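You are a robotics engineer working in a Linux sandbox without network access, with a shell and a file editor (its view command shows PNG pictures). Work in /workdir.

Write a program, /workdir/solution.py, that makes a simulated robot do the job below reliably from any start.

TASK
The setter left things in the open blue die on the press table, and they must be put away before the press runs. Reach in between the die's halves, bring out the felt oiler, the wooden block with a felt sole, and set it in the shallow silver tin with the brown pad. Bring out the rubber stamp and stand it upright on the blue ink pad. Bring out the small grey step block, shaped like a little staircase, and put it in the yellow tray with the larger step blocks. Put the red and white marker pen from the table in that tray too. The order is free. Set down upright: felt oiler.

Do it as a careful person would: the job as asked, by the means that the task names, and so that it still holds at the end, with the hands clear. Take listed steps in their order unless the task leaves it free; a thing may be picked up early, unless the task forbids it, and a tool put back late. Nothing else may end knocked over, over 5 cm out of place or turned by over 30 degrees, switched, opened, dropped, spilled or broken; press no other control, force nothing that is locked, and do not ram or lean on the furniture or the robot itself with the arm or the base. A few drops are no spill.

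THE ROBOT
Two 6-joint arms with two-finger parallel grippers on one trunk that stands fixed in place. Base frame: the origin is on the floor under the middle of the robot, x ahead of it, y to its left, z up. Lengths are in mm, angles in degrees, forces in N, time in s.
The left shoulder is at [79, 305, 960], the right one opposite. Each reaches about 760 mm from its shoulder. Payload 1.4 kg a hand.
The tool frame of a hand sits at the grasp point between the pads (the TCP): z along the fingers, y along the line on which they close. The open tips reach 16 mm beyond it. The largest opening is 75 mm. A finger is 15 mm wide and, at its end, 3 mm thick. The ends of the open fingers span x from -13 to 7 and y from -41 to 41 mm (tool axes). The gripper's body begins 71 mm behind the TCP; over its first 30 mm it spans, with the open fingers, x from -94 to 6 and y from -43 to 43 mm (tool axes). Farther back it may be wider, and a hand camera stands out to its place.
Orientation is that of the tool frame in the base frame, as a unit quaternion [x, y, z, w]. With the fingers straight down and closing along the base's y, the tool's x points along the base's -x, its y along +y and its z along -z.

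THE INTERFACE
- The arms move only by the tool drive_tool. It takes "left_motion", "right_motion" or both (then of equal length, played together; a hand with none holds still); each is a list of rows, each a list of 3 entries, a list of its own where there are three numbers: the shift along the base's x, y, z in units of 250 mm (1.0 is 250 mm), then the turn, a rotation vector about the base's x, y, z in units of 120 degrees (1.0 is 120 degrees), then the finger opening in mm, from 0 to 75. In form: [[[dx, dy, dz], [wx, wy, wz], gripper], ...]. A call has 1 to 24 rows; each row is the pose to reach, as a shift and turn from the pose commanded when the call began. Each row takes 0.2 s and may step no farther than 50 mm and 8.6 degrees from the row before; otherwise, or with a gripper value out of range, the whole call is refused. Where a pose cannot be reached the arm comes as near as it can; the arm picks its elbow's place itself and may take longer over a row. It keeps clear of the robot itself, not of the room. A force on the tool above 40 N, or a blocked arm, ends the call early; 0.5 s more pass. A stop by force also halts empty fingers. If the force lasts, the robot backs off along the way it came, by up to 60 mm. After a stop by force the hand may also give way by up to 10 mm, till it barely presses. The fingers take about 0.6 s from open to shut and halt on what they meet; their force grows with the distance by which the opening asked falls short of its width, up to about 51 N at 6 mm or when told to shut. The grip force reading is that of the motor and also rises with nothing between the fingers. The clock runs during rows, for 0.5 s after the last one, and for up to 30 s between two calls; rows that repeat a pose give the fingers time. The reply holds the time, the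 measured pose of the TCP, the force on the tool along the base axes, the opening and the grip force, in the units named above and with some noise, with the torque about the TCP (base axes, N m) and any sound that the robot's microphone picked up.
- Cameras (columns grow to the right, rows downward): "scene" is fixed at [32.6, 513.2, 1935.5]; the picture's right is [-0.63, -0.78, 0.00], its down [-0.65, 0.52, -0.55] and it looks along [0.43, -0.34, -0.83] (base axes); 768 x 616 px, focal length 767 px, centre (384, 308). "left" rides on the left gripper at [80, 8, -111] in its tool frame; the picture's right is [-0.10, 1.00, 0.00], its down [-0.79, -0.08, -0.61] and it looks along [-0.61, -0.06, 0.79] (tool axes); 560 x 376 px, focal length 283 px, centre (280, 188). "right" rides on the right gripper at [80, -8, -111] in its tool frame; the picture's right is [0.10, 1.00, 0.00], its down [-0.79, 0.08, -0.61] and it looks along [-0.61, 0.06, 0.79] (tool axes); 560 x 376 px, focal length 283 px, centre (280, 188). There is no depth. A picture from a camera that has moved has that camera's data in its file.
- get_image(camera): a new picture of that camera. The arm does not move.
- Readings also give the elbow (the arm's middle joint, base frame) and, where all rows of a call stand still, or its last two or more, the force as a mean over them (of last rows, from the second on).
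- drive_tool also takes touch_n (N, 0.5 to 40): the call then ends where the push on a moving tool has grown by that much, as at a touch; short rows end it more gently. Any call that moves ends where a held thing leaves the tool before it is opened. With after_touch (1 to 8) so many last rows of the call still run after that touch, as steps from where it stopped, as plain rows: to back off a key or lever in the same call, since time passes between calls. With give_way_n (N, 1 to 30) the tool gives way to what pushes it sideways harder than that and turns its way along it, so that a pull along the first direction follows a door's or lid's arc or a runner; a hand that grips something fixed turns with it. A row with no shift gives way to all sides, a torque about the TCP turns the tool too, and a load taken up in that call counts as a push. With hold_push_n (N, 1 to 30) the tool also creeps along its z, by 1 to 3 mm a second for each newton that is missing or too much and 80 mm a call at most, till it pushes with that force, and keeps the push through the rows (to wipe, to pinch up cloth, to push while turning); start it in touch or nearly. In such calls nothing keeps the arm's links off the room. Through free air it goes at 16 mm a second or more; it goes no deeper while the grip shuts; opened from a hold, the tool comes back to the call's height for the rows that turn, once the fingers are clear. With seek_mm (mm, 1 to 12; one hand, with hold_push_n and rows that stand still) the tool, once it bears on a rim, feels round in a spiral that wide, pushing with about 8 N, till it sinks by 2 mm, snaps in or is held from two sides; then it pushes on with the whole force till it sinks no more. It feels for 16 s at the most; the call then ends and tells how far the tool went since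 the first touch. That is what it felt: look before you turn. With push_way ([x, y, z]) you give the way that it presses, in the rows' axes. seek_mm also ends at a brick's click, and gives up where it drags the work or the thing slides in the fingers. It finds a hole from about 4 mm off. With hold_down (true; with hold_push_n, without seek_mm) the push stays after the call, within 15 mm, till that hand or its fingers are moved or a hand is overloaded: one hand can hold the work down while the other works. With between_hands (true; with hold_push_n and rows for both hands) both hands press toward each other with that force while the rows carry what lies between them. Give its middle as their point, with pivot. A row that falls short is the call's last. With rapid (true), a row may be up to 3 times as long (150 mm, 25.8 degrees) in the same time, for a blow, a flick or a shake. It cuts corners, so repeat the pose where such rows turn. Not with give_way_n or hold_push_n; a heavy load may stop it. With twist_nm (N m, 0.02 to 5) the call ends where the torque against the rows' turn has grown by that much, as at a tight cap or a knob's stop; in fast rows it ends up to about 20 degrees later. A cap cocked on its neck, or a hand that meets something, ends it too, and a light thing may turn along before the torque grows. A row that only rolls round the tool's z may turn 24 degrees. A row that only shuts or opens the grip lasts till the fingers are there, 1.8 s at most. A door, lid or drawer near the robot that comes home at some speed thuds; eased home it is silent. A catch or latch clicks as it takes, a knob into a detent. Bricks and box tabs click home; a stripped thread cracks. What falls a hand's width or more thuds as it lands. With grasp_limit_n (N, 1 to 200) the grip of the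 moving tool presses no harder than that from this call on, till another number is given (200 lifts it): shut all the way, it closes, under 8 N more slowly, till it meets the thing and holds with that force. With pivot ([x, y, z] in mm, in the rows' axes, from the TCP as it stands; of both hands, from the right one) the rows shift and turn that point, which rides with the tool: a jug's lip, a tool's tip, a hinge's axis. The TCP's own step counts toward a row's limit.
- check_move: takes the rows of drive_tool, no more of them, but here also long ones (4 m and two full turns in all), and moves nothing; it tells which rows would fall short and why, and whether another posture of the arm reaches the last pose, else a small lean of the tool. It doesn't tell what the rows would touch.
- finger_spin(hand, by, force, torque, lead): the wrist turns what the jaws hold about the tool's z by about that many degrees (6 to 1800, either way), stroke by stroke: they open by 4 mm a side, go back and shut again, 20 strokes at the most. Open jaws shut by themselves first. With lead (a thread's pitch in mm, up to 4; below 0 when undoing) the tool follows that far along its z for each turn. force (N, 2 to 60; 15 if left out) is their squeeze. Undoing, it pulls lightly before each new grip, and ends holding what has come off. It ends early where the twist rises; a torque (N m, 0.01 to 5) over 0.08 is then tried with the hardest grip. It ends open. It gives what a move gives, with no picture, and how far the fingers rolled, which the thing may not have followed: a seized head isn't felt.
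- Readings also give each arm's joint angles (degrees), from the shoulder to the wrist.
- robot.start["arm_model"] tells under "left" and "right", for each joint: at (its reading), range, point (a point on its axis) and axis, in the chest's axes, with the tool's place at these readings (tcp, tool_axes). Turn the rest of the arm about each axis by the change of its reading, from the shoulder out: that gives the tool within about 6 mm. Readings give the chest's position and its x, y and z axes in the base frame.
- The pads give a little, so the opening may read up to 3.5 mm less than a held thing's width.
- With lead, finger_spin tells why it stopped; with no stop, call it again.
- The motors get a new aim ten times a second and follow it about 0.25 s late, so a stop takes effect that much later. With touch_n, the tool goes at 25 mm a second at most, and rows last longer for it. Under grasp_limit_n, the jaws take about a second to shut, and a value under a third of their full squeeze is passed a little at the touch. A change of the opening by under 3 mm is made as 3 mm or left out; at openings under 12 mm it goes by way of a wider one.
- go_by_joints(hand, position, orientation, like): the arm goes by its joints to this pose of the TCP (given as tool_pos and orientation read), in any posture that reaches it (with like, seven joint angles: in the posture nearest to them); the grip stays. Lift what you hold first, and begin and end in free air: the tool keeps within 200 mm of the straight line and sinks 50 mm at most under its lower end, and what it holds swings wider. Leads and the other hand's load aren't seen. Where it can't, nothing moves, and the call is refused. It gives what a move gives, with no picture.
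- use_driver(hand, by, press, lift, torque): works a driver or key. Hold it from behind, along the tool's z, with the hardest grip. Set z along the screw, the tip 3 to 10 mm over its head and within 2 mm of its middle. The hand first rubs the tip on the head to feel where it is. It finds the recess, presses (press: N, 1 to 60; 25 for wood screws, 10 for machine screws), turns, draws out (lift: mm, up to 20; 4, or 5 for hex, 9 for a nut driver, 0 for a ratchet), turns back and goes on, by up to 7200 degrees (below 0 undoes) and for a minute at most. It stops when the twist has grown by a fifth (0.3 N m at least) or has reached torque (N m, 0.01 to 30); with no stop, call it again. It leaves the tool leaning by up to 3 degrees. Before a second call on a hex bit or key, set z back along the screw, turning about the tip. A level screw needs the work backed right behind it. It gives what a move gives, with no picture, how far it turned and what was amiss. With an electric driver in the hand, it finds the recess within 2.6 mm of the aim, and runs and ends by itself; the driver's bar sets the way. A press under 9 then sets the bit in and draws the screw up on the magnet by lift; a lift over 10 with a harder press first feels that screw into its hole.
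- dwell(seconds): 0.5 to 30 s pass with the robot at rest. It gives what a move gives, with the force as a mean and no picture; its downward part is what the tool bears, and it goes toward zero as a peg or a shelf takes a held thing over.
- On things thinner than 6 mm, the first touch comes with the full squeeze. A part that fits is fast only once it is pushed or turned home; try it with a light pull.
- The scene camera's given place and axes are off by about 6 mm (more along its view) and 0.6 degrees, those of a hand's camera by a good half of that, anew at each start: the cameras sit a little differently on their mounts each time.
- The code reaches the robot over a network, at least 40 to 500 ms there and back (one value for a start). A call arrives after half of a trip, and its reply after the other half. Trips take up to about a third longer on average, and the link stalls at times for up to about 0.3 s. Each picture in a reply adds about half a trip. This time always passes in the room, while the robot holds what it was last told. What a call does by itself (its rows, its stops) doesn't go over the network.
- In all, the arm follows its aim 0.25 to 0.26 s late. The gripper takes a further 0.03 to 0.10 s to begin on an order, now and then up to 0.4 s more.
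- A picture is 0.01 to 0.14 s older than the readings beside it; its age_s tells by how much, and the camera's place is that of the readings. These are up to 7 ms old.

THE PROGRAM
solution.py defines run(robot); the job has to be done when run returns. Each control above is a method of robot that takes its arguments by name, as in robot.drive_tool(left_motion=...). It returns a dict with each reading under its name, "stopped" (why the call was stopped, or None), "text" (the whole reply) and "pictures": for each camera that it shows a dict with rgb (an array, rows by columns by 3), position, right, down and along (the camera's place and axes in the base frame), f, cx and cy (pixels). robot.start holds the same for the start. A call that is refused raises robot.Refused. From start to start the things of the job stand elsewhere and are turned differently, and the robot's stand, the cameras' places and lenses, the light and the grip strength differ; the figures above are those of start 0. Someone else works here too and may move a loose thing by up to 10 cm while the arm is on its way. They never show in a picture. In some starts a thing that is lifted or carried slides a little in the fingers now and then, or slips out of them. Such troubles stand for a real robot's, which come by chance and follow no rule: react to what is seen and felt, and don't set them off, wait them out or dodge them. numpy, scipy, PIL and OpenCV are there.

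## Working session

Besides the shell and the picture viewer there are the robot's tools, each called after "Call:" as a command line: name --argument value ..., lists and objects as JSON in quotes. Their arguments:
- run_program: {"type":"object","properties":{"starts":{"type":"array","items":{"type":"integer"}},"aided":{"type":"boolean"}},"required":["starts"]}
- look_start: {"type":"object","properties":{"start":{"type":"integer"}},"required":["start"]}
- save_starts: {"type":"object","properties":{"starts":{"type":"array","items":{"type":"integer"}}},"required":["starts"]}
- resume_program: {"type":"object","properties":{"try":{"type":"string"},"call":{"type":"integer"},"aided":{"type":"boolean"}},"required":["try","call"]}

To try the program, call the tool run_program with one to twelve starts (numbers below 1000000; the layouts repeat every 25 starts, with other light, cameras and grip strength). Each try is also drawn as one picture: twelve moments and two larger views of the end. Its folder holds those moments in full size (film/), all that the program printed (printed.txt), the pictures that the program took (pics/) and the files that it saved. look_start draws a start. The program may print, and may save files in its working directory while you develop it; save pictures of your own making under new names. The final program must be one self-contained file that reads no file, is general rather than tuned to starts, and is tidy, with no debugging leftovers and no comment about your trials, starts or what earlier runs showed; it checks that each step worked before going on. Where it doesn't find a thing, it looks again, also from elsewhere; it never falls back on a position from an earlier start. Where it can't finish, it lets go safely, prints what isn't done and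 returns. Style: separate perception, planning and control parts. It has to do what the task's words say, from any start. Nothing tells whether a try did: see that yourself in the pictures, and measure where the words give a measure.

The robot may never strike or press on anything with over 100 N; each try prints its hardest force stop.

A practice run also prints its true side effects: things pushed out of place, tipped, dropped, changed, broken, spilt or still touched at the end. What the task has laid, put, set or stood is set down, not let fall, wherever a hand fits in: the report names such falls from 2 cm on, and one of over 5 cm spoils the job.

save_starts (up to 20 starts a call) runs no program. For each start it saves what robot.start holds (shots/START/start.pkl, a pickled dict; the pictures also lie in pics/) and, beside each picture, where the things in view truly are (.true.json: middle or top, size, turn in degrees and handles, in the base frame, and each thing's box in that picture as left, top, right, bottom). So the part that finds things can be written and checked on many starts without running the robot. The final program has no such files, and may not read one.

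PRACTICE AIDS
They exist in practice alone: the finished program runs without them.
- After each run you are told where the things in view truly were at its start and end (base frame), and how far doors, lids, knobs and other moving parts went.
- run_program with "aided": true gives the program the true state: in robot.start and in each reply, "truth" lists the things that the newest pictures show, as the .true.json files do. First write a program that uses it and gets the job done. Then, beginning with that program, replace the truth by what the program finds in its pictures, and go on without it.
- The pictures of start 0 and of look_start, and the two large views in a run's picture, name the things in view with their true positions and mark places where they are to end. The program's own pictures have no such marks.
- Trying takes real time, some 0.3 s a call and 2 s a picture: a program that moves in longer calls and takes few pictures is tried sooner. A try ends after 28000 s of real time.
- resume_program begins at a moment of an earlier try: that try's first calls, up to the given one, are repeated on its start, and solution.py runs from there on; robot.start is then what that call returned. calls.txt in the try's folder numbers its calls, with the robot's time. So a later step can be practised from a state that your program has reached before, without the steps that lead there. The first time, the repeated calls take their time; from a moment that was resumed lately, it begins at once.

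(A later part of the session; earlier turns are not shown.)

```bash
cd /workdir && sed -n 521,1050p solution.py
```

```text
LARGE_BLOCK = Kind("large step block", stairs(60, 40, "grey"), "grey", [(DOWN, 360)])
CARRIED = (BLOCK, PEN, OILER, STAMP)
IN_DIE = (BLOCK, OILER, STAMP)
LOOSE = (TRAY, INK_PAD, TIN, PEN, OILER, STAMP, BLOCK)


# ----------------------------------------------------------------------------
# Kinematics of one arm
# ----------------------------------------------------------------------------

JOINTS = [0, 1, 3, 4, 5, 6]


class Linkage:
    """An arm with an upright first joint, three parallel ones and a two-joint wrist."""

    def __init__(self, model, chest):
        self.zero = np.array(model["at"])[JOINTS]
        self.low, self.high = np.array(model["range"])[JOINTS].T
        self.points = chest.outward(np.array(model["point"])[JOINTS])
        self.axes = unit(np.array(model["axis"])[JOINTS] @ chest.R.T)
        tool_axes = Rotation.from_matrix(np.array(model["tool_axes"]).T).as_matrix()
        self.tool = chest @ Pose(model["tcp"], tool_axes)
        self.wrist = self.points[4] + self.axes[4] * ((self.points[5] - self.points[4]) @ self.axes[4])

    def links(self, joints):
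        """How each link has moved from where it is at the model's readings."""
        motions, motion = [], Pose()
        for k, (point, axis) in enumerate(zip(self.points, self.axes)):
            R = turns(axis, joints[..., k] - self.zero[k])
            motion = motion @ Pose(point - R @ point, R)
            motions.append(motion)
        return motions

    def forward(self, joints):
        return self.links(joints)[-1] @ self.tool

    def balls(self, joints, hand):
        """The middles and radii of balls that fill the arm, with those of its hand."""
        _, shoulder, elbow, knuckle, motor, _ = self.points
        parts = [(1, np.linspace(shoulder, elbow, 6), 42), (2, np.linspace(elbow, knuckle, 6), 42),
                 (3, [motor + k * unit(motor - self.wrist) for k in (8, 40)], 35),
                 (5, self.tool.outward(hand[:, :3]), hand[:, 3])]
        links = self.links(joints)
        return (np.concatenate([links[k].outward(middles) for k, middles, _ in parts], axis=-2),
                np.concatenate([np.broadcast_to(radii, len(middles)) for _, middles, radii in parts]))

    def twists(self, joints, point):
        """The shift of a point of the tool, and its turn, for a degree of each joint."""
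        links = self.links(joints)
        axes = np.array([link.R @ axis for link, axis in zip(links, self.axes)])
        origins = np.array([link.outward(origin) for link, origin in zip(links, self.points)])
        return np.c_[np.radians(np.cross(axes, point - origins)), axes]

    def inverse(self, poses):
        """The joint angles for tool poses, elbow up; NaN where they are out of reach."""
        base, shoulder, elbow, knuckle = self.points[:4]
        upright, hinge, _, _, swing, roll = self.axes
        motion = poses @ self.tool.inverse()
        wrist = motion.outward(self.wrist) - base
        first = angle_about(upright, self.wrist - base, wrist)
        undo = turns(upright, -first)
        R, wrist = undo @ motion.R, rotated(undo, wrist) + base

        along, across = hinge @ roll, hinge @ np.cross(swing, roll)
        aside = (R @ roll) @ hinge / np.hypot(along, across)
        fifth = np.degrees(np.arcsin(aside.clip(-1, 1)) * np.sign(across) - np.arctan(along / across))
        pitch = angle_about(hinge, turns(swing, fifth) @ roll, R @ roll)
        sixth = angle_about(roll, hinge @ R, turns(swing, -fifth) @ hinge)

        span = wrist - turns(hinge, pitch) @ (self.wrist - knuckle) - shoulder
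        upper, fore = elbow - shoulder, knuckle - elbow
        cosine = ((span ** 2).sum(-1) - upper @ upper - fore @ fore) / (
            2 * np.linalg.norm(upper) * np.linalg.norm(fore))
        bend = np.degrees(np.arccos(np.where(np.abs(cosine) < 1, cosine, np.nan)))
        third = bend - angle_about(hinge, upper, fore)
        second = angle_about(hinge, upper + turns(hinge, third) @ fore, span)
        change = np.stack([first, second, third, pitch - second - third, fifth, sixth], -1)
        middle = (self.low + self.high) / 2
        return middle + wrapped(self.zero + change - middle)


# ----------------------------------------------------------------------------
# Perception: laying the models' outlines over the pictures
# ----------------------------------------------------------------------------

# hue, the saturations over which the paint fades in and out, and its width
HUES = {
    "tan": (70, (0.10, 0.22), (0.62, 0.80), 0.08),
    "yellow": (80, (0.42, 0.65), (3, 4), 0.18),
    "red": (32, (0.20, 0.40), (3, 4), 0.15),
    "blue": (246, (0.18, 0.33), (3, 4), 0.08),
    "teal": (217, (0.08, 0.20), (0.45, 0.60), 0.07),
}
CHROMA = np.float32([[1, -1, 0], [1, 1, -2]]).T / np.float32([2, 6]) ** 0.5
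BLURS = (6.0, 3.0, 1.5)


def blurred(image, sigma):
    image = np.asarray(image, np.float32)
    return cv2.GaussianBlur(image, (0, 0), sigma) if sigma else image


class Guess:
    """A pose with the ways in which it may be off.

    Each twist is a shift and a turn; value tells how much of each is applied.
    """

    def __init__(self, pose, twists=(), covariance=()):
        self.start, self.twists = pose, np.reshape(twists, (-1, 6))
        self.covariance = np.reshape(covariance, (len(self.twists),) * 2)
        self.value = np.zeros(len(self.twists))

    @staticmethod
    def around(pose, spreads, axes=np.eye(3)):
        """Free along and about the given axes, by the six spreads that are not 0."""
        spreads = np.array(spreads, float)
        free = spreads > 0
        return Guess(pose, np.kron(np.eye(2), axes.T)[free], np.diag(spreads[free] ** 2))

    @property
    def pose(self):
        twist = self.value @ self.twists
        return Pose(self.start.p + twist[:3], turn(twist[3:]) @ self.start.R)

    def motion(self, points):
        """How the points move with each freedom: points by 3 by freedoms."""
        arms = np.radians(points - self.pose.p)[:, None]
        return (self.twists[:, :3] + np.cross(self.twists[:, 3:], arms)).swapaxes(1, 2)


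class Picture:
    """An image with its camera, its edges and a likelihood map for each paint."""

    def __init__(self, shot):
        self.f, self.centre = shot["f"], np.array([shot["cx"], shot["cy"]]) - 0.5
        self.size = np.array(shot["rgb"].shape[1::-1])
        self.camera = Pose(shot["position"], np.array([shot[k] for k in ("right", "down", "along")]).T)
        self.blind = np.zeros(self.size[::-1], np.uint8)
        self.rgb = shot["rgb"]
        logs = blurred(np.log(np.float32(self.rgb) + 8), 0.7)
        light, chroma = logs.mean(2), logs @ CHROMA
        some = chroma[::4, ::4].reshape(-1, 2)
        chroma -= np.median(some[np.argsort((some ** 2).sum(1))[:len(some) // 2]], axis=0)
        self.tones = np.dstack([light, 1.5 * chroma])
        self.glare = cv2.erode(light, np.ones((2, 2), np.uint8)) > 5.3
        self.layers = [np.int8(np.rint(127 * layer)) for layer in self._layers(light, blurred(chroma, 0.8))]
        self._soft = {}

    def _edge_layers(self):
        dx, dy = (cv2.Sobel(self.tones, -1, *order, scale=1 / 8) for order in ((1, 0), (0, 1)))
        xx, yy, xy = (dx * dx).sum(2), (dy * dy).sum(2), (dx * dy).sum(2)
        self.grain = max(0.012, 1.5 * float(np.median(xx + yy)) ** 0.5)
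        power = xx + yy + self.grain ** 2
        return (xx - yy) / power, 2 * xy / power

    def _layers(self, light, chroma):
        """The maps that LAYERS names, with values from -1 to 1."""
        edges = self._edge_layers()
        yield from edges
        for hue, rise, fall, width in HUES.values():
            along, off = np.moveaxis(chroma @ about_z(hue)[:2, :2].astype(np.float32), 2, 0)
            yield ramp(along, *rise) * (1 - ramp(along, *fall)) * np.exp(-0.5 * (off / width) ** 2)
        grey = 1 - ramp(np.linalg.norm(chroma, axis=2), 0.2, 0.45)
        small = cv2.resize(light, None, fx=0.125, fy=0.125, interpolation=cv2.INTER_AREA)
        lighter = light - cv2.resize(blurred(small, 4), tuple(self.size))
        yield grey * (1 - ramp(light, 5.35, 5.5))
        yield grey * ramp(lighter, 0.15, 0.5)
        yield ramp(-lighter, 0.2, 0.7)
        yield np.hypot(*edges)
        yield 0 * grey

    def project(self, points):
        local = self.camera.inward(points)
        return self.centre + self.f * local[..., :2] / np.maximum(local[..., 2:], 1e-3)

    def depth(self, points):
        return self.camera.inward(points)[..., 2]

    def shows(self, points):
        """Which points lie in the picture, outside the part that the robot covers."""
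        pixels = self.project(points)
        inside = ((pixels > 3) & (pixels < self.size - 4)).all(-1) & (self.depth(points) > 30)
        column, row = pixels[inside].round().astype(int).T
        inside[inside] = self.blind[row, column] == 0
        return inside

    def at(self, image, points):
        """The values of an image of the picture's size where the points appear."""
        column, row = self.project(points).round().clip(0, self.size - 1).astype(int).T
        return image[row, column]

    def cover(self, points, margin):
        """Ignore the part of the picture that the hull of the points covers."""
        hull = cv2.convexHull(self.project(points).clip(-3000, 3000).astype(np.int32))
        cv2.fillConvexPoly(self.blind, hull, 1)
        cv2.polylines(self.blind, [hull], True, 1, 2 * margin + 1)
        self.unload()

    def unload(self):
        """Drop the blurred maps; they are made anew when they are needed."""
        self._soft = {}

    def read(self, layers, pixels, blur=0.0):
        """The values of the given layers at the pixels; 0 beyond the picture."""
        if blur not in self._soft:
            self._soft[blur] = np.ravel([np.pad(np.int8(np.rint(blurred(layer * (self.blind == 0), blur))), 1)
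                                         for layer in self.layers])
        width, height = self.size + 2
        column = (pixels[..., 0] + 1.5).clip(0, width - 1).astype(np.int32)
        row = (pixels[..., 1] + 1.5).clip(0, height - 1).astype(np.int32)
        return self._soft[blur][(layers * height + row) * width + column] / np.float32(127)

    def hidden(self, points, bodies):
        hidden = np.zeros(len(points), bool)
        for body in bodies:
            rest = np.flatnonzero(~hidden)
            hidden[rest] = body.entry(self.camera.p, points[rest], -0.35) < 1
        return hidden

    def sees(self, points, bodies):
        """Which points the picture shows, with none of the bodies before them."""
        seen = self.shows(points)
        seen[seen] = ~self.hidden(points[seen], bodies)
        return seen

    def changes(self, earlier, points):
        """How much the picture differs around each point from an earlier one of the same view."""
        difference = np.log((blurred(self.rgb, 1.2) + 20) / (blurred(earlier.rgb, 1.2) + 20))
        difference = np.linalg.norm(difference - np.median(difference, axis=(0, 1)), axis=2)
        return self.at(blurred(difference * ((self.blind | earlier.blind) == 0), 4), points)


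class Outline:
    """Points on the visible edges of a shape, in its own frame.

    cores are points on the inner side of the edges, rim tells the silhouette from
    the creases and the faint seams, and share is the part of the whole outline that is in view.
    """

    def __init__(self, guess, points, tangents, cores, paints, rim, seams=False, share=1.0):
        self.guess, self.points, self.tangents, self.cores = guess, points, tangents, cores
        self.paints, self.rim, self.share = paints, rim, share
        self.weights = 1.0 + rim - 0.6 * seams

    def __len__(self):
        return len(self.points)

    @staticmethod
    def of_shape(picture, shape, guess, screens=(), most=300):
        pose = guess.pose
        facing = (shape.sides * (pose.inward(picture.camera.p) - shape.points)[:, None]).sum(2) > 0
        rim = facing[:, 0] != facing[:, 1]
        near = picture.depth(pose.outward(shape.points)) < 1.3 * picture.f
        chosen = np.flatnonzero(rim | (shape.creases & facing.all(1) & (near | ~shape.seams)))
        points = pose.outward(shape.points[chosen])
        own = ~picture.hidden(points, [Body(shape, pose)])
        chosen, points = chosen[own], points[own]
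        seen = picture.shows(points)
        seen[seen] = ~picture.hidden(points[seen] + 3 * UP, screens)
        tops = rim & (facing & (shape.sides @ pose.R[2] > 0.999)).any(1)
        clear = seen & ~(tops[chosen] & picture.at(picture.glare, points))
        chosen, pixels = chosen[clear], picture.project(points[clear])
        for cell in (2, 3, 4, 6, 8, 12, 16):
            kept = np.unique((pixels // cell) @ (1, 4096), return_index=True)[1]
            if len(kept) <= most:
                break
        chosen = chosen[kept]
        return Outline(guess, shape.points[chosen], shape.tangents[chosen], shape.cores[chosen],
                       shape.layers[chosen], rim[chosen], shape.seams[chosen],
                       seen.mean() if len(seen) else 0.0)

    @staticmethod
    def of_lines(lines, count=20):
        shares = np.linspace(0, 1, count)[:, None, None]
        points = (lines[:, 0] + shares * (lines[:, 1] - lines[:, 0])).reshape(-1, 3)
        tangents = np.tile(unit(lines[:, 1] - lines[:, 0]), (count, 1))
        return Outline(Guess(Pose()), points, tangents, points,
                       np.full(len(points), LAYERS.index("plain")), np.zeros(len(points), bool))

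    def drawn(self, picture):
        """The points in the room, their pixels, the outward normals and the cores' pixels."""
        pose = self.guess.pose
        points = pose.outward(self.points)
        pixels, cores = picture.project(points), picture.project(pose.outward(self.cores))
        normals = unit(picture.project(points + self.tangents @ pose.R.T) - pixels)[:, ::-1] * (-1, 1)
        normals[((pixels - cores) * normals).sum(1) < 0] *= -1
        return points, pixels, normals, cores

    def probes(self, picture, blur):
        """Where to read which layer, and with what weight, to tell how well it lies."""
        _, pixels, normals, cores = self.drawn(picture)
        room = ((pixels - cores) * normals).sum(1, keepdims=True)
        inside = pixels - normals * np.minimum(1 + blur, room)
        nx, ny = normals.T
        zero = np.zeros(len(self), int)
        return (np.array([zero, zero + 1, self.paints, self.paints, self.paints]),
                np.array([pixels, pixels, inside, (pixels + cores) / 2, pixels + normals * (1 + blur)]),
                np.array([nx * nx - ny * ny, 2 * nx * ny, zero + 0.4, zero + 0.3, self.rim * -0.6]))

    def contrast(self, picture):
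        """From 0 to 1: how much of the outline lies on edges."""
        if len(self) < 12:
            return 0.0
        layers, pixels, weights = self.probes(picture, 1.5)
        normals = self.drawn(picture)[2]
        edges = np.max([(picture.read(layers[:2], pixels[:2] + step * normals) * weights[:2]).sum(0)
                        for step in (-0.8, 0, 0.8)], axis=0).clip(0)
        return float(np.average(edges, weights=self.weights))

    def distinctness(self, picture, shifts):
        """For each shift of a grey thing: how well it lies on edges, rather than among them."""
        points, pixels, normals, _ = self.drawn(picture)
        layers, probes, signs = self.probes(picture, 1.5)
        layers[2:], signs = LAYERS.index("grey"), np.float32(signs)
        moves = (picture.project(points[::8] + shifts[:, None]) - pixels[::8]).repeat(8, 1)
        probes = np.float32(probes) + np.float32(moves[:, None, :len(self)])
        on, *beside = ((picture.read(layers[:2], probes[:, :2] + np.float32(step * normals), 1.0)
                        * signs[:2]).sum(1) for step in (0, -3, 3))
        paint = (picture.read(layers[2:], probes[:, 2:], 1.0) * signs[2:]).sum(1).mean(1)
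        return np.average(on - 0.35 * np.clip(beside, 0, 1).sum(0), 1, self.weights) + 0.4 * paint

    def quality(self, picture):
        """The same, less if the paints are wrong; glare or a label may hide a third of each.

        The edges of a plain thing are faint, and a grainy picture is allowed to show less of them.
        """
        painted = self.paints != LAYERS.index("plain")
        if not painted.any():
            return self.contrast(picture) * float(1 + 0.15 * ramp(picture.grain, 0.045, 0.08))
        layers, pixels, _ = self.probes(picture, 1.5)
        found = picture.read(layers[2:4], pixels[2:4]).mean(0)
        for paint in np.unique(self.paints):
            chosen = self.paints == paint
            found[chosen] = np.sort(found[chosen])[chosen.sum() // 3:].mean()
        return self.contrast(picture) * float(0.2 + 0.8 * ramp(found[painted].mean(), 0, 0.7))


class Fit:
    """Moves a camera and some outlines, each within its freedoms, onto a picture's edges."""

    def __init__(self, picture, camera, outlines):
        self.picture, self.camera = picture, camera
        self.outlines = [outline for outline in outlines if len(outline)]
        self.guesses = [camera] + [outline.guess for outline in self.outlines]
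        self.ends = np.cumsum([len(guess.value) for guess in self.guesses])
        self.prior = np.linalg.inv(block_diag(*[guess.covariance for guess in self.guesses]))

    @property
    def value(self):
        return np.concatenate([guess.value for guess in self.guesses])

    @value.setter
    def value(self, value):
        for guess, part in zip(self.guesses, np.split(value, self.ends[:-1])):
            guess.value = part
        self.picture.camera = self.camera.pose

    def _linearised(self):
        """Pixels, normals, pixels per mm, and how the pixels move with the freedoms."""
        picture, parts = self.picture, []
        for k, outline in enumerate(self.outlines):
            points, pixels, normals, _ = outline.drawn(picture)
            motion = np.zeros((len(points), 3, self.ends[-1]))
            motion[..., :self.ends[0]] = -self.camera.motion(points)
            motion[..., self.ends[k]:self.ends[k + 1]] = outline.guess.motion(points)
            scale, axes = picture.f / picture.depth(points), picture.camera.R.T
            lens = axes[:2] - ((pixels - picture.centre) / picture.f)[..., None] * axes[2]
            parts.append((pixels, normals, scale, scale[:, None, None] * lens @ motion))
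        return [np.concatenate(column) for column in zip(*parts)]

    def coarse(self, blurs=BLURS, most=4000):
        """Scatter trial poses over the blurred picture and keep the best; gives its score."""
        random = np.random.default_rng(0)
        start = self.value
        _, normals, _, slopes = self._linearised()
        across = (normals[..., None] * slopes).sum(1)
        sharpness = across.T @ across / len(across)
        best, earlier = start[None], self.prior
        for blur in blurs:
            layers, pixels, weights = (np.concatenate(column, axis=1) for column in zip(
                *[outline.probes(self.picture, blur) for outline in self.outlines]))
            later = self.prior + sharpness / blur ** 2
            for information in (earlier, later):
                cells = np.sqrt(np.linalg.det(later) / np.linalg.det(information))
                count = int(np.clip(12 * cells, most / 16, most))
                noise = random.normal(size=(count, len(start))) @ np.linalg.inv(
                    np.linalg.cholesky(information))
                trials = np.vstack([best, best[np.arange(count) % len(best)] + noise])
                moves = np.float32(slopes @ (trials - start).T).transpose(2, 0, 1)
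                read = self.picture.read(layers, np.float32(pixels) + moves[:, None], blur)
                scores = (read * np.float32(weights)).sum((1, 2)) / len(normals)
                scores -= 0.002 * ((trials @ self.prior) * trials).sum(1)
                best = trials[np.argsort(-scores)[:8]]
            earlier = later
        self.value = best[0]
        return scores.max()

    def _edges(self, pixels, normals, reach):
        """The likeliest edge across each outline point, and how clear it is."""
        picture, steps = self.picture, np.arange(-reach - 1, reach + 1.01, 0.5)
        line = pixels[:, None] + steps[:, None] * normals[:, None]
        tones = np.mean([cv2.remap(picture.tones, np.float32(line + side * normals[:, None, ::-1] * (-1, 1)),
                                   None, cv2.INTER_LINEAR, borderMode=cv2.BORDER_REPLICATE)
                         for side in (-1.5, 0, 1.5)], axis=0)
        slope = np.linalg.norm(tones[:, 2:] - tones[:, :-2], axis=2)
        before, peak, after = slope[:, :-2], slope[:, 1:-1], slope[:, 2:]
        steps, line = steps[2:-2], line[:, 2:-2]
        paints, rim = (np.concatenate([getattr(outline, name) for outline in self.outlines])[:, None]
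                       for name in ("paints", "rim"))
        border = (picture.read(paints, line - 2 * normals[:, None])
                  - picture.read(paints, line + 2 * normals[:, None])).clip(0) * rim
        clarity = (peak >= np.maximum(before, after)) * peak / (peak + 3 * picture.grain) * (1 + 2 * border)
        at = np.arange(len(pixels)), (clarity * np.exp(-(steps / reach) ** 2)).argmax(1)
        bend = np.minimum(before[at] - 2 * peak[at] + after[at], -1e-6)
        offsets = steps[at[1]] + (0.25 * (before[at] - after[at]) / bend).clip(-0.5, 0.5)
        return pixels + offsets[:, None] * normals, clarity[at]

    def fine(self, reaches=(5, 4, 3, 2)):
        """Pull the outlines onto the nearest edges; gives the covariance that is left."""
        for reach in reaches:
            edges, clarity = self._edges(*self._linearised()[:2], reach)
            for _ in range(2):
                pixels, normals, scale, slopes = self._linearised()
                misses = ((edges - pixels) * normals).sum(1)
                across = (normals[..., None] * slopes).sum(1)
                weights = clarity / (1 + (3 * misses / reach) ** 2) / (4 + 2 * scale ** 2)
                information = self.prior + across.T @ (across * weights[:, None])
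                self.value = self.value + np.linalg.solve(
                    information, across.T @ (weights * misses) - self.prior @ self.value)
        return np.linalg.inv(information)


# ----------------------------------------------------------------------------
# Perception: finding things in one picture
# ----------------------------------------------------------------------------

# the qualities from which a match counts and needs no second look; the credit of an expected one
GOOD, SURE, EXPECTED = 0.62, 0.76, 0.06
GRAZING = 0.12
WOOD_AND_FELT_HUES = (66, 75)


class Match(namedtuple("Match", "quality pose share rise", defaults=[0.0])):
    """How well a thing fits at a pose, how much of it is in view, and how much higher it seems."""

    @property
    def good(self):
        return (self.quality > GOOD and self.share > 0.3) or (self.quality > 0.88 and self.share > 0.15)

    @property
    def worth(self):
        return self.quality * self.share ** 0.25


NO_MATCH = Match(0.0, None, 0.0)


def best_of(*results):
    return max(results, key=lambda result: result.worth, default=NO_MATCH)


def over(points, body):
    """Which points lie within the outline that a box-shaped body has from above."""
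    return (np.abs(body.pose.inward(points)) < body.shape.corners.max(0))[..., :2].all(-1)


def within(points, tray):
    """Which points are inside the tray, below its rim."""
    return over(points, tray) & (points[..., 2] < tray.corners[:, 2].max())


def find_press(picture):
    """The press in a scene picture, or None; the picture's camera is corrected by it."""
    given, trials = picture.camera, []
    for x, y in grid(range(480, 760, 90), range(-450, 451, 90)):
        guess = Guess.around(Pose([x, y, TABLE_HEIGHT]), [35, 35, 0, 0, 0, 2])
        outline = Outline.of_shape(picture, PRESS, guess, most=250)
        if len(outline) > 80:
            trials.append((Fit(picture, Guess(given), [outline]).coarse(BLURS[:1], 400), guess.pose))
    results = []
    for _, pose in sorted(trials, key=lambda trial: -trial[0])[:4]:
        picture.camera = given
        camera = Guess.around(given, [4, 4, 6, 0.45, 0.45, 0.45], given.R)
        guess = Guess.around(pose, [15, 15, 0, 0, 0, 1])
        Fit(picture, camera, [Outline.of_shape(picture, PRESS, guess)]).coarse()
        outline = Outline.of_shape(picture, PRESS, guess, most=900)
        Fit(picture, camera, [outline]).fine()
        results.append((outline.quality(picture), guess.pose, camera.pose))
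    quality, pose, picture.camera = max(results, key=lambda result: result[0], default=(0, None, given))
    return Body(PRESS, pose) if quality > 0.45 else None


def level_places(bodies, spacing=12.0):
    """Points on the free, level tops of the bodies, as far into the press as a hand can reach."""
    places = []
    for body in bodies:
        for solid in body.shape.solids:
            low, high = solid.low, np.minimum(solid.high, (200, np.inf, np.inf))
            if (high - low)[:2].min() > 48 and (high - low)[:2].max() > 65 and body.pose.R[2, 2] > 0.95:
                places.append(body.pose.outward(grid(
                    *[np.arange(low[k] + spacing / 2, high[k], spacing) for k in (0, 1)], [high[2]])))
    places = np.vstack(places)
    places = places[(places[:, 2] > TABLE_HEIGHT - 1) & (places[:, 2] < TABLE_HEIGHT + DIE_HEIGHT + 5)]
    for body in bodies:
        places = places[body.distance(places + 8 * UP) > 4]
    return places


def steepness(picture, places):
    """The sine of the angle by which the camera looks down on the places."""
    return unit(picture.camera.p - places)[..., 2]


def sight_spreads(picture, place, spread):
    """Level axes along and across the line of sight, and how loosely a picture fixes each."""
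    return (about_z(heading(place - picture.camera.p)),
            spread / np.array([max(steepness(picture, place), 0.4), 1.0]))


def likely_places(picture, kind, rest, places, screens, count):
    """The places that show a patch of the kind's key paint; the first ones are a little preferred."""
    key = kind.solids[0]
    raised = places + rest.outward([kind.middle, key.middle])[:, 2].max() * UP
    seen = picture.sees(raised, screens) & (steepness(picture, places) > (0 if kind.key else GRAZING))
    places, raised, chosen = places[seen], raised[seen], []
    pixels, ring = picture.project(raised)[:, None], about_z(np.arange(0, 360, 45))[:, :2, 0]
    radii = picture.f / picture.depth(raised)[:, None, None] * key.radius
    inner, outer = (picture.read(LAYERS.index(kind.key or "busy"), pixels + share * radii * ring, 3.0).mean(1)
```

```bash
cd /workdir && sed -n 1051,1560p solution.py
```

```text
                    for share in (0.3, 1.5))
    scores = inner - 0.6 * outer + np.linspace(0 if kind.key else 0.4, 0, len(places))
    while len(chosen) < count and len(scores) and scores.max() > 0.08:
        chosen.append(places[scores.argmax()])
        axes, reach = sight_spreads(picture, chosen[-1], 0.6 * key.radius)
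        distances = np.linalg.norm(((places - chosen[-1]) @ axes)[:, :2] / reach, axis=1)
        scores *= np.where(distances < 5, 0.8 if kind.key else 1, 1) * (distances > 1)
    return chosen


def blurs_for(picture, kind, pose):
    """The blurs that suit the size at which the thing appears."""
    size = kind.radius * picture.f / max(picture.depth(pose.p), 30)
    return BLURS if size > 55 else BLURS[1:]


def fitted(picture, kind, guess, screens, widely=True):
    """Move the guess onto the thing in the picture; gives its outline there."""
    camera = Guess(picture.camera)
    outline = Outline.of_shape(picture, kind, guess, screens, most=150)
    if len(outline) >= 12:
        fit = Fit(picture, camera, [outline])
        if widely:
            fit.coarse(blurs_for(picture, kind, guess.pose), 600)
        else:
            fit.fine((5, 4))
        outline = Outline.of_shape(picture, kind, guess, screens)
    if len(outline) >= 12:
        Fit(picture, camera, [outline]).fine((4, 3, 2))
    return outline


def match(picture, kind, pose, screens, spread=4.0):
    """Fit a thing that rests near the pose and at its height, behind the screens.

    On the tin, a thing of its pad's colour has to fit better.
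    """
    axes, spreads = sight_spreads(picture, pose.p, spread)
    doubt = 0.14 * any(body.shape is TIN and kind.key == TIN.key and over(pose.p, body) for body in screens)
    results = []
    for widely in (False, True):
        guess = Guess.around(pose, [*spreads, 1.5 + spread / 8, 0, 0, 3 + spread / 4], axes)
        outline, rise = fitted(picture, kind, guess, screens, widely), guess.value[2]
        results.append(Match(outline.quality(picture) - doubt, guess.pose.shifted(-rise * UP), outline.share, rise))
    near, far = results
    return far if far.worth > near.worth + 0.03 else near


def with_felt_side(picture, pose, screens):
    """The oiler's outline fits in four ways; gives the one that puts the felt where it is yellower."""
    ways = grid(*[np.linspace(-1, 1, 11)] * 3)
    ways = ways[(np.abs(ways) == 1).sum(1) == 1]
    points = pose.outward(OILER.middle + ways * (OILER.corners.max(0) - OILER.middle))
    facing = (unit(picture.camera.p - points) @ pose.R * np.trunc(ways)).sum(1).clip(0)
    weights = facing * picture.sees(points + 2 * UP, screens) * ~picture.at(picture.glare, points)
    _, across, along = picture.at(blurred(picture.tones, 1.0), points).T
    felt = 2 * ramp(np.degrees(np.arctan2(along, across)), *WOOD_AND_FELT_HUES) - 1
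    poses = pose @ Pose(OILER.middle, turns(AHEAD, np.arange(0, 360, 90))) @ Pose(-OILER.middle)
    in_felt = poses.inverse().outward(points)[..., 2] < OILER.solids[0].high[2]
    scores = np.where(in_felt, felt, -felt) @ weights / max(weights.sum(), 1)
    return poses[np.argmax(scores + (0.1, 0, 0, 0))]


def in_hand(picture, held, hand):
    """The match of a held thing, which may have slid between the fingers and swung about their line."""
    def doubt(pose):
        slide, swing = held.pose.inverse().apart(pose.inverse())
        return 0.12 * max(ramp(swing, 6, 18), ramp(slide, 8, 20))

    def refitted(poses):
        results = []
        for pose, widely in itertools.product(poses, (False, True)):
            guess = Guess.around(pose, [5, 2.5, 5, 2.5, 6, 2.5])
            outline = fitted(picture, kind, guess, [hand], widely)
            results.append(Match(outline.contrast(picture) - doubt(guess.pose), guess.pose, outline.share))
        return results

    kind, trials = held.shape.unpainted(), []
    near = best_of(*refitted([held.pose]))
    if near.quality > SURE and doubt(near.pose) < 0.03:
        return near
    for x, z, swing in grid(range(-24, 25, 12), range(-24, 25, 12), range(-72, 73, 18)):
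        guess = Guess.around(Pose(R=turns(LEFT, swing)) @ held.pose.shifted((x, 0, z)), [5, 1.5, 5, 0, 7, 0])
        if np.hypot(x, z) < 30 and Body(kind, guess.pose).distance(grid([0], [0], (0, 12))).min() < 4:
            outline = Outline.of_shape(picture, kind, guess, [hand], most=95)
            if len(outline) >= 12:
                trials.append((Fit(picture, Guess(picture.camera), [outline]).coarse(BLURS[1:], 200), guess.pose))
    trials.sort(key=lambda trial: -trial[0])
    far = best_of(*refitted([pose for _, pose in trials[:16]]), near)
    middle = far.pose.outward(kind.middle)
    swung = Pose(middle, turns(LEFT, [-24, -12, 12, 24])) @ far.pose.shifted(-middle)
    return best_of(far, *refitted(swung))


def overlaps(body, others, depth=5.0):
    """Whether a body reaches into any of the others."""
    points = np.vstack([body.corners, body.cores])
    return any(other.distance(points).min() < -depth or
               (other.shape is not PRESS and body.distance(other.cores).min() < -1) for other in others)


def first_fit(picture, kind, pose):
    """A quick fit of a thing that lies roughly at the pose, as (score, pose)."""
    axes, spreads = sight_spreads(picture, pose.p, max(8, kind.solids[0].radius / 4))
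    guess = Guess.around(pose, [*spreads, 0, 0, 0, 7], axes)
    outline = Outline.of_shape(picture, kind, guess, most=95)
    if len(outline) < 12:
        return 0.0, pose
    if kind.key:
        score = Fit(picture, Guess(picture.camera), [outline]).coarse(blurs_for(picture, kind, pose)[:2], 160)
        return score * outline.share ** 0.5, guess.pose
    steps = np.linspace(-1.5, 1.5, int(np.clip(14 * picture.f / picture.depth(pose.p), 6, 15)))
    shifts = grid(steps, steps) * spreads @ axes.T[:2]
    scores = outline.distinctness(picture, shifts)
    return scores.max() * outline.share ** 0.5, pose.shifted(shifts[scores.argmax()])


def judged(picture, kind, pose, screens):
    """The match of a thing at a place where it was not expected."""
    result = match(picture, kind, pose, screens)
    if result.share < (0.3 if kind.key else 0.5) or overlaps(Body(kind, result.pose), screens, 8):
        return NO_MATCH
    outline = Outline.of_shape(picture, kind, Guess(result.pose.shifted(result.rise * UP)), screens)
    if kind.key or len(outline) < 12:
        return result
    return result._replace(quality=result.quality + outline.distinctness(picture, np.zeros((1, 3)))[0] / 2 - 0.19)


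def search(picture, kind, places, screens, rests, count):
    """The best fit of a thing at any of the places, lying in any of the given ways."""
    trials, results = [], []
    for place in likely_places(picture, kind, rests[0][0], places, screens, count):
        for rest, period in rests:
            for yaw in range(0, period, 20 if kind.key else 12):
                pose = Pose(place, about_z(yaw)) @ rest
                pose = pose.shifted((place - pose.outward(kind.solids[0].middle)) * (1, 1, 0))
                trials.append(first_fit(picture, kind, pose))
    trials.sort(key=lambda trial: -trial[0])
    poses = (pose for score, pose in trials if score > 0 and not overlaps(Body(kind, pose), screens, 8))
    for count in (8 if kind.key else 24, 4, 2):
        results += [judged(picture, kind, pose, screens) for pose in itertools.islice(poses, count)]
        poses = [result.pose for result in sorted(results, key=lambda result: -result.worth) if result.share]
    return best_of(*results)


# ----------------------------------------------------------------------------
# Perception: keeping track of the room from picture to picture
# ----------------------------------------------------------------------------

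MOST_BLOCKS = 6
CHANGED = 0.14

# Places at which to look for a thing, the likeliest first; how many looks they are worth,
# from which of the sides, and how much a match there is favoured.
Lead = namedtuple("Lead", "places looks side credit", defaults=[1, 0, 0.0])


class Room:
    """What is known of the press and the loose things.

    Things that were handled may have tipped over; dropped ones are not found again yet,
    and strays were found at another place than they were left.
    """

    def __init__(self, press):
        self.press, self.things, self.blocks = press, {}, []
        self.handled, self.dropped, self.strays = set(), set(), set()
        self.last_places, self.vacated = {}, []

    def bodies(self, without=None):
        return [self.press, *self.blocks,
                *[body for kind, body in self.things.items() if kind is not without]]

    def put(self, kind, pose):
        """Note where a thing is; what lies in the tray goes along with it."""
        if kind is TRAY and TRAY in self.things:
            tray = self.things[TRAY]
            for body in self.bodies(TRAY)[1:]:
                if within(body.middle, tray):
                    body.pose = pose @ tray.pose.inverse() @ body.pose
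        self.things[kind] = Body(kind, pose)

    def forget(self, kind):
        if kind in self.things:
            self.last_places[kind] = self.things.pop(kind).middle

    def places_for(self, kind, near=None, reach=np.inf):
        """The places on which a thing can lie, those nearest to a point first."""
        places = level_places(self.bodies(kind) if kind in CARRIED else [self.press])
        if kind not in CARRIED:
            places = places[places[:, 2] < TABLE_HEIGHT + 5]
        elif kind in IN_DIE and kind not in self.handled:
            places = places[places[:, 2] > TABLE_HEIGHT + DIE_HEIGHT / 2]
        if near is None:
            return places
        distances = np.linalg.norm(places - near, axis=1)
        return places[np.argsort(distances)[:(distances < reach).sum()]]

    def unmistakable(self, kind, places):
        """The places without those where a large step block could be taken for the small one."""
        if kind is BLOCK and TRAY in self.things:
            return places[~within(places, self.things[TRAY])]
        return places


class Eyes:
    """Takes the pictures and keeps the room and the arms' errors up to date from them."""

    def __init__(self, robot, arms):
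        self.robot, self.arms = robot, arms
        self.room = self.scene_camera = self.newest_picture = self.memory = None

    def _take(self, camera):
        if self.newest_picture:
            self.newest_picture.unload()
        return Picture(self.robot.get_image(camera=camera)["pictures"][camera])

    def learn_mount(self, arm):
        """Find where the camera truly sits on the hand, from the open fingers that it sees."""
        arm.rest(1.0)
        picture = self._take(arm.side)
        arm.stated_mount = arm.linkage.forward(arm.reading).inverse() @ picture.camera
        camera = Guess.around(arm.stated_mount, [3, 3, 4.5, 0.35, 0.35, 0.35], arm.stated_mount.R)
        picture.camera = camera.pose
        fingers = Outline.of_lines(FINGER_LINES * (1, arm.mirror, 1))
        fit = Fit(picture, camera, [fingers])
        fit.coarse()
        fit.fine()
        quality = fingers.contrast(picture)
        if quality > arm.mount_quality:
            arm.mount, arm.mount_quality = camera.pose, quality

    def scene_picture(self):
        picture = self._take("scene")
        picture.camera = self.scene_camera or picture.camera
        for arm in self.arms:
            middles, radii = arm.balls_at(arm.joints, arm.balls())
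            for middle, radius in zip(middles, radii + 10):
                if picture.depth(middle) > 100:
                    picture.cover(middle + radius * about_z(np.arange(0, 360, 45))[:, 0]
                                  @ picture.camera.R.T, 0)
        return picture

    def find_press(self):
        picture = self.scene_picture()
        press = find_press(picture)
        if press:
            self.room, self.scene_camera = Room(press), picture.camera
        return press is not None

    def look_over_scene(self, wanted=()):
        """Check the known things in the scene picture and look for the wanted ones."""
        picture = self.newest_picture = self.scene_picture()
        seen = self._recognise(picture, wanted, faint=(BLOCK,))
        if TRAY in seen:
            self._find_blocks(picture, TRAY in wanted)
        return seen

    def remember_scene(self, wanted=()):
        """Look over the scene and keep the picture, to tell later what has changed."""
        self.look_over_scene(wanted)
        self.memory, self.room.vacated = (self.newest_picture, dict(self.room.things)), []

    def leads(self, kind):
        """Where to look for a thing: where the scene has changed, where its camera can't see, elsewhere."""
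        room, picture, (earlier, then) = self.room, self.scene_picture(), self.memory
        origin = room.last_places.get(kind, room.press.pose.p)
        places = room.places_for(kind, origin)
        middles = places + 14 * UP
        seen = picture.sees(middles, room.bodies(kind)) & earlier.shows(middles)
        change = picture.changes(earlier, middles) * seen * np.linspace(1, 0.5, len(places))
        moved = [bodies[other] for other in then for bodies in (then, room.things) if other in room.things
                 and max(then[other].pose.apart(room.things[other].pose)) > 10]
        for body in room.vacated + moved:
            picture.cover(body.corners, 5)
        seen &= picture.shows(middles)
        change[~seen] *= 0.2
        spots, nearness = [], np.exp(-np.linalg.norm(places - origin, axis=1) / 300)
        while change.max() > CHANGED and len(spots) < 4:
            best = np.argmax((change > CHANGED) * change * nearness)
            distances = np.linalg.norm(places - places[best], axis=1)
            spots.append(Lead(places[np.argsort(distances)[:(distances < 60).sum()]], credit=EXPECTED * seen[best]))
            change[distances < 60] = 0
        return (spots[:2] + [spot._replace(side=1) for spot in spots[:1] if spot.credit] + spots[2:]
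                + [Lead(room.unmistakable(kind, each), 6) for each in (places[~seen], places)])

    def unseen(self, places):
        """The places that the last picture from a hand did not show well."""
        picture = self.newest_picture
        seen = (picture.sees(places + 14 * UP, self.room.bodies()) & (picture.depth(places) < 400)
                & (steepness(picture, places) > 2 * GRAZING))
        return places[~seen]

    def look_from_hand(self, arm, wanted=(), lead=None):
        """Check and look for things with a hand's camera, which also tells where the hand truly is."""
        for _ in range(2):
            picture = self.newest_picture = self._take(arm.side)
            if arm.note_camera(picture.camera) < 1.5:
                break
        picture.camera = arm.mount
        hand = Body(hand_shape(arm.gap, arm.mirror), Pose())
        if arm.held:
            grip = in_hand(picture, arm.held, hand)
            if grip.quality > 0.55 and grip.share > 0.3:
                arm.held = Body(arm.held.shape, grip.pose)
        for body in filter(None, (hand, arm.held)):
            for solid in body.shape.solids:
                picture.cover(body.pose.outward(solid.points), 3)

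        room, camera = self.room, arm.camera_guess()
        registered = self._register(picture, camera)
        seen, guesses = self._recognise(picture, wanted, lead=lead), {}
        for kind, result in seen.items():
            guesses[kind] = Guess.around(result.pose, [20, 20, 0.4, 0, 0, 10])
            guesses[kind].value[2] = result.rise
        outlines = [Outline.of_shape(picture, kind, guess, room.bodies(kind)) for kind, guess in guesses.items()]
        if registered:
            outlines.append(Outline.of_shape(picture, PRESS, Guess(room.press.pose), room.bodies()[1:], 500))
        if sum(map(len, outlines)) > 20:
            covariance = Fit(picture, camera, outlines).fine((3, 3, 2))
            arm.correct(camera.value, covariance[:len(camera.value), :len(camera.value)])
            for kind, guess in guesses.items():
                room.put(kind, guess.pose.shifted(-guess.value[2] * UP))
        if TRAY in seen:
            self._find_blocks(picture, TRAY in wanted)
        return seen

    def _register(self, picture, camera):
        """Correct a hand camera's pose by the press; tells whether that worked."""
        press, *others = self.room.bodies()
        picture.camera = camera.pose
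        for stage in (Fit.coarse, Fit.fine):
            outline = Outline.of_shape(picture, PRESS, Guess(press.pose), others)
            if len(outline) < 40:
                break
            stage(Fit(picture, camera, [outline]))
        else:
            if outline.quality(picture) > 0.45:
                return True
        camera.value = 0 * camera.value
        picture.camera = camera.pose
        return False

    def _recognise(self, picture, wanted, faint=(), lead=None):
        """The matches of the kinds that the picture shows, each noted at its place.

        A thing that is plainly no longer at its place, and is found nowhere else, is forgotten.
        One without a key paint stands out less, so it gets the benefit of the doubt.
        """
        room, seen = self.room, {}
        for kind in LOOSE:
            known, screens = room.things.get(kind), room.bodies(kind)
            if kind is TRAY:
                screens = [body for body in screens if not (known and within(body.middle, known))]
            result, missed = NO_MATCH, kind in wanted
            if known:
                result = match(picture, kind, known.pose, screens)
                result = result._replace(quality=result.quality + EXPECTED * (1 if kind.key else 1.7))
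                steep = steepness(picture, known.middle) > 0.5
                gone = kind.key and steep and result.share > 0.7 and result.quality < 0.55
                missed = gone or (missed and result.share > 0.3)
                if missed and result.quality < SURE:
                    result = best_of(result, match(picture, kind, known.pose, screens, 13.0))
                missed = missed and (kind.key or result.quality < GOOD - 0.1)
            if missed and not result.good:
                result = self._search(picture, kind, screens, None if known or kind.key else lead)
            if result.good and kind is OILER and kind in room.strays:
                result = result._replace(pose=with_felt_side(picture, result.pose, screens))
            if result.good and (kind not in faint or result.quality > SURE):
                room.put(kind, result.pose)
                seen[kind] = result
            elif missed and kind not in faint:
                room.forget(kind)
        return seen

    def _search(self, picture, kind, screens, lead):
        """Look for a thing where the lead says, else around its known place, else everywhere."""
        room = self.room
        around = (room.things[kind].middle, 150) if kind in room.things else ()
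        lead = lead or Lead(room.unmistakable(kind, room.places_for(kind, *around)))
        count = 6 if kind.key else 36
        result = search(picture, kind, lead.places, screens, kind.rests[:1], count)
        if kind in room.handled:
            room.strays.add(kind)
            if result.quality < SURE and len(kind.rests) > 1:
                tipped = search(picture, kind, lead.places, screens, kind.rests[1:], count // 2 + 1)
                if tipped.worth > result.worth + 0.05 * (kind not in room.dropped):
                    result = tipped
        return result._replace(quality=result.quality + lead.credit)

    def _find_blocks(self, picture, look_for_more):
        room = self.room
        for block in room.blocks:
            result = match(picture, LARGE_BLOCK, block.pose,
                           [body for body in room.bodies() if body is not block])
            if result.good:
                block.pose = result.pose
        for _ in range(MOST_BLOCKS - len(room.blocks) if look_for_more else 0):
            screens = room.bodies()
            places = level_places(screens[1:], 8.0)
            places = places[within(places, room.things[TRAY])]
            result = search(picture, LARGE_BLOCK, places, screens, LARGE_BLOCK.rests, 3)
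            if not result.good:
                break
            room.blocks.append(Body(LARGE_BLOCK, result.pose))


# ----------------------------------------------------------------------------
# Planning: where to look from, how to grip, where to set down and which way to go
# ----------------------------------------------------------------------------

# Places to set a thing down: its poses and their costs; the heights over them from which it is
# lowered, down to which the hand has to be free, and at which it may be let go; the hand's lean.
Places = namedtuple("Places", "poses costs hover free drop lean", defaults=[55, 0, 12, 40])
Grip = namedtuple("Grip", "pose hold width cost opening")
Option = namedtuple("Option", "cost arm grip place")
RELEASE_PLAY = 12.0


def pointing(pitch, yaw):
    """The tool's orientation, raised by pitch from straight down and turned by yaw."""
    return about_z(yaw) @ turns(LEFT, 180 - np.asarray(pitch, float))


def levelness(tool):
    """1 for a hand that points level with its camera under it, 0 for one far from that."""
    return ramp(-tool.R[..., 2, 0], 0.75, 0.95)


def backed_off(tool, share=1.0):
    """The pose from which the hand comes to a grip, and to which it withdraws.

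    A level hand also nods there, unless it is high up: that lifts the camera under it.
    """
    low = 1 - ramp(tool.p[..., 2] - TABLE_HEIGHT - DIE_HEIGHT, 20, 45)
    return Pose(tool.p + share * (26 * UP - 60 * tool.R[..., 2]),
                tool.R @ turns(LEFT, 12 * min(share, 1) * levelness(tool) * low))


def raised(tool, height):
    """The pose to which a thing is lifted; a level hand tips up and back, which needs no more reach."""
    tip = levelness(tool) * height
    return Pose(tool.p + height * UP - 0.3 * tip[..., None] * tool.R[..., 2], tool.R @ turns(LEFT, -tip / 7))


def pick_poses(tool):
    return [tool, backed_off(tool, 0.4), backed_off(tool), raised(tool, 20)]


def strain(arm, joints):
    """The cost of postures; without end near the joints' limits and the stretched arm."""
    joints = joints - arm.error[:6]
    margin = np.minimum(joints - arm.linkage.low, arm.linkage.high - joints)
    base, _, elbow, _, swing, roll = np.moveaxis(joints, -1, 0)
    fine = (margin.min(-1) > 3) & (elbow > 27) & (np.abs(swing - 90) < 66) & (np.abs(base) < 110)
    cost = (3 * np.exp(-margin.clip(0) / 7).sum(-1) + 6 * np.exp((27 - elbow) / 9)
            + ((swing - 90) / 40) ** 2 + (roll / 110) ** 2)
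    return np.where(fine, cost, np.inf)


def leeway(middles, radii, bodies):
    """How far each ball stays from the bodies, beyond what it has to."""
    points = middles.reshape(-1, 3)
    gaps = np.min([body.distance(points, 80.0) for body in bodies + [STAND]], axis=0)
    return gaps.reshape(middles.shape[:-1]) - radii - 8 * ramp(radii, 3, 20)


def clearances(arm, joints, hand, bodies):
    return leeway(*arm.balls_at(joints, hand), bodies)


def crowding(slack, radii):
    """The cost of the balls' leeway; without end where one has none."""
    weights = 1.2 + 3 * ramp(radii, 12, 21)
    return np.where(slack.min(-1) > -0.5, np.exp(-slack.clip(0) / 7) @ weights, np.inf)


def thinned(costs, most):
    """The indices of the finite costs, lowest first; of too many, the higher ones are left out more often."""
    order = np.argsort(costs)[:np.isfinite(costs).sum()]
    if len(order) <= most:
        return order
    shares = np.linspace(0, 1, most)
    return order[(shares * most + shares ** 2 * (len(order) - 1 - most)).astype(int)]


def cheapest(arm, tools, costs, passing, hand, bodies):
    """The tool poses that the arm can take and pass, best first, as (cost, index)."""
    if not len(tools):
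        return
    costs = costs + np.concatenate([strain(arm, arm.joints_for(batch)) for batch in batches(tools, 8000)])
    few, bounds = hand[::-5], np.full(len(costs), np.inf)
    for batch in batches(thinned(costs, 30000), 3000):
        middles = passing(tools[batch])[0].outward(few[:, :3])
        bounds[batch] = costs[batch] + 2.5 * crowding(leeway(middles, few[:, 3], bodies), few[:, 3])
    ready = []
    for slack, batch in enumerate(batches(thinned(bounds, 3000), 100), start=4):
        while ready and ready[0][0] < bounds[batch[0]] + slack:
            yield heapq.heappop(ready)
        joints = np.stack([arm.joints_for(poses) for poses in passing(tools[batch])], 1)
        strains = strain(arm, joints)
        fine = np.isfinite(strains).all(1)
        if fine.any():
            middles, radii = arm.balls_at(joints[fine], hand)
            totals = (costs[batch[fine]] + strains[fine].max(1) - strains[fine, 0]
                      + crowding(leeway(middles, radii, bodies).min(1), radii))
            for total, index in zip(totals, batch[fine]):
                if np.isfinite(total):
                    heapq.heappush(ready, (total, index))
    yield from sorted(ready)
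```

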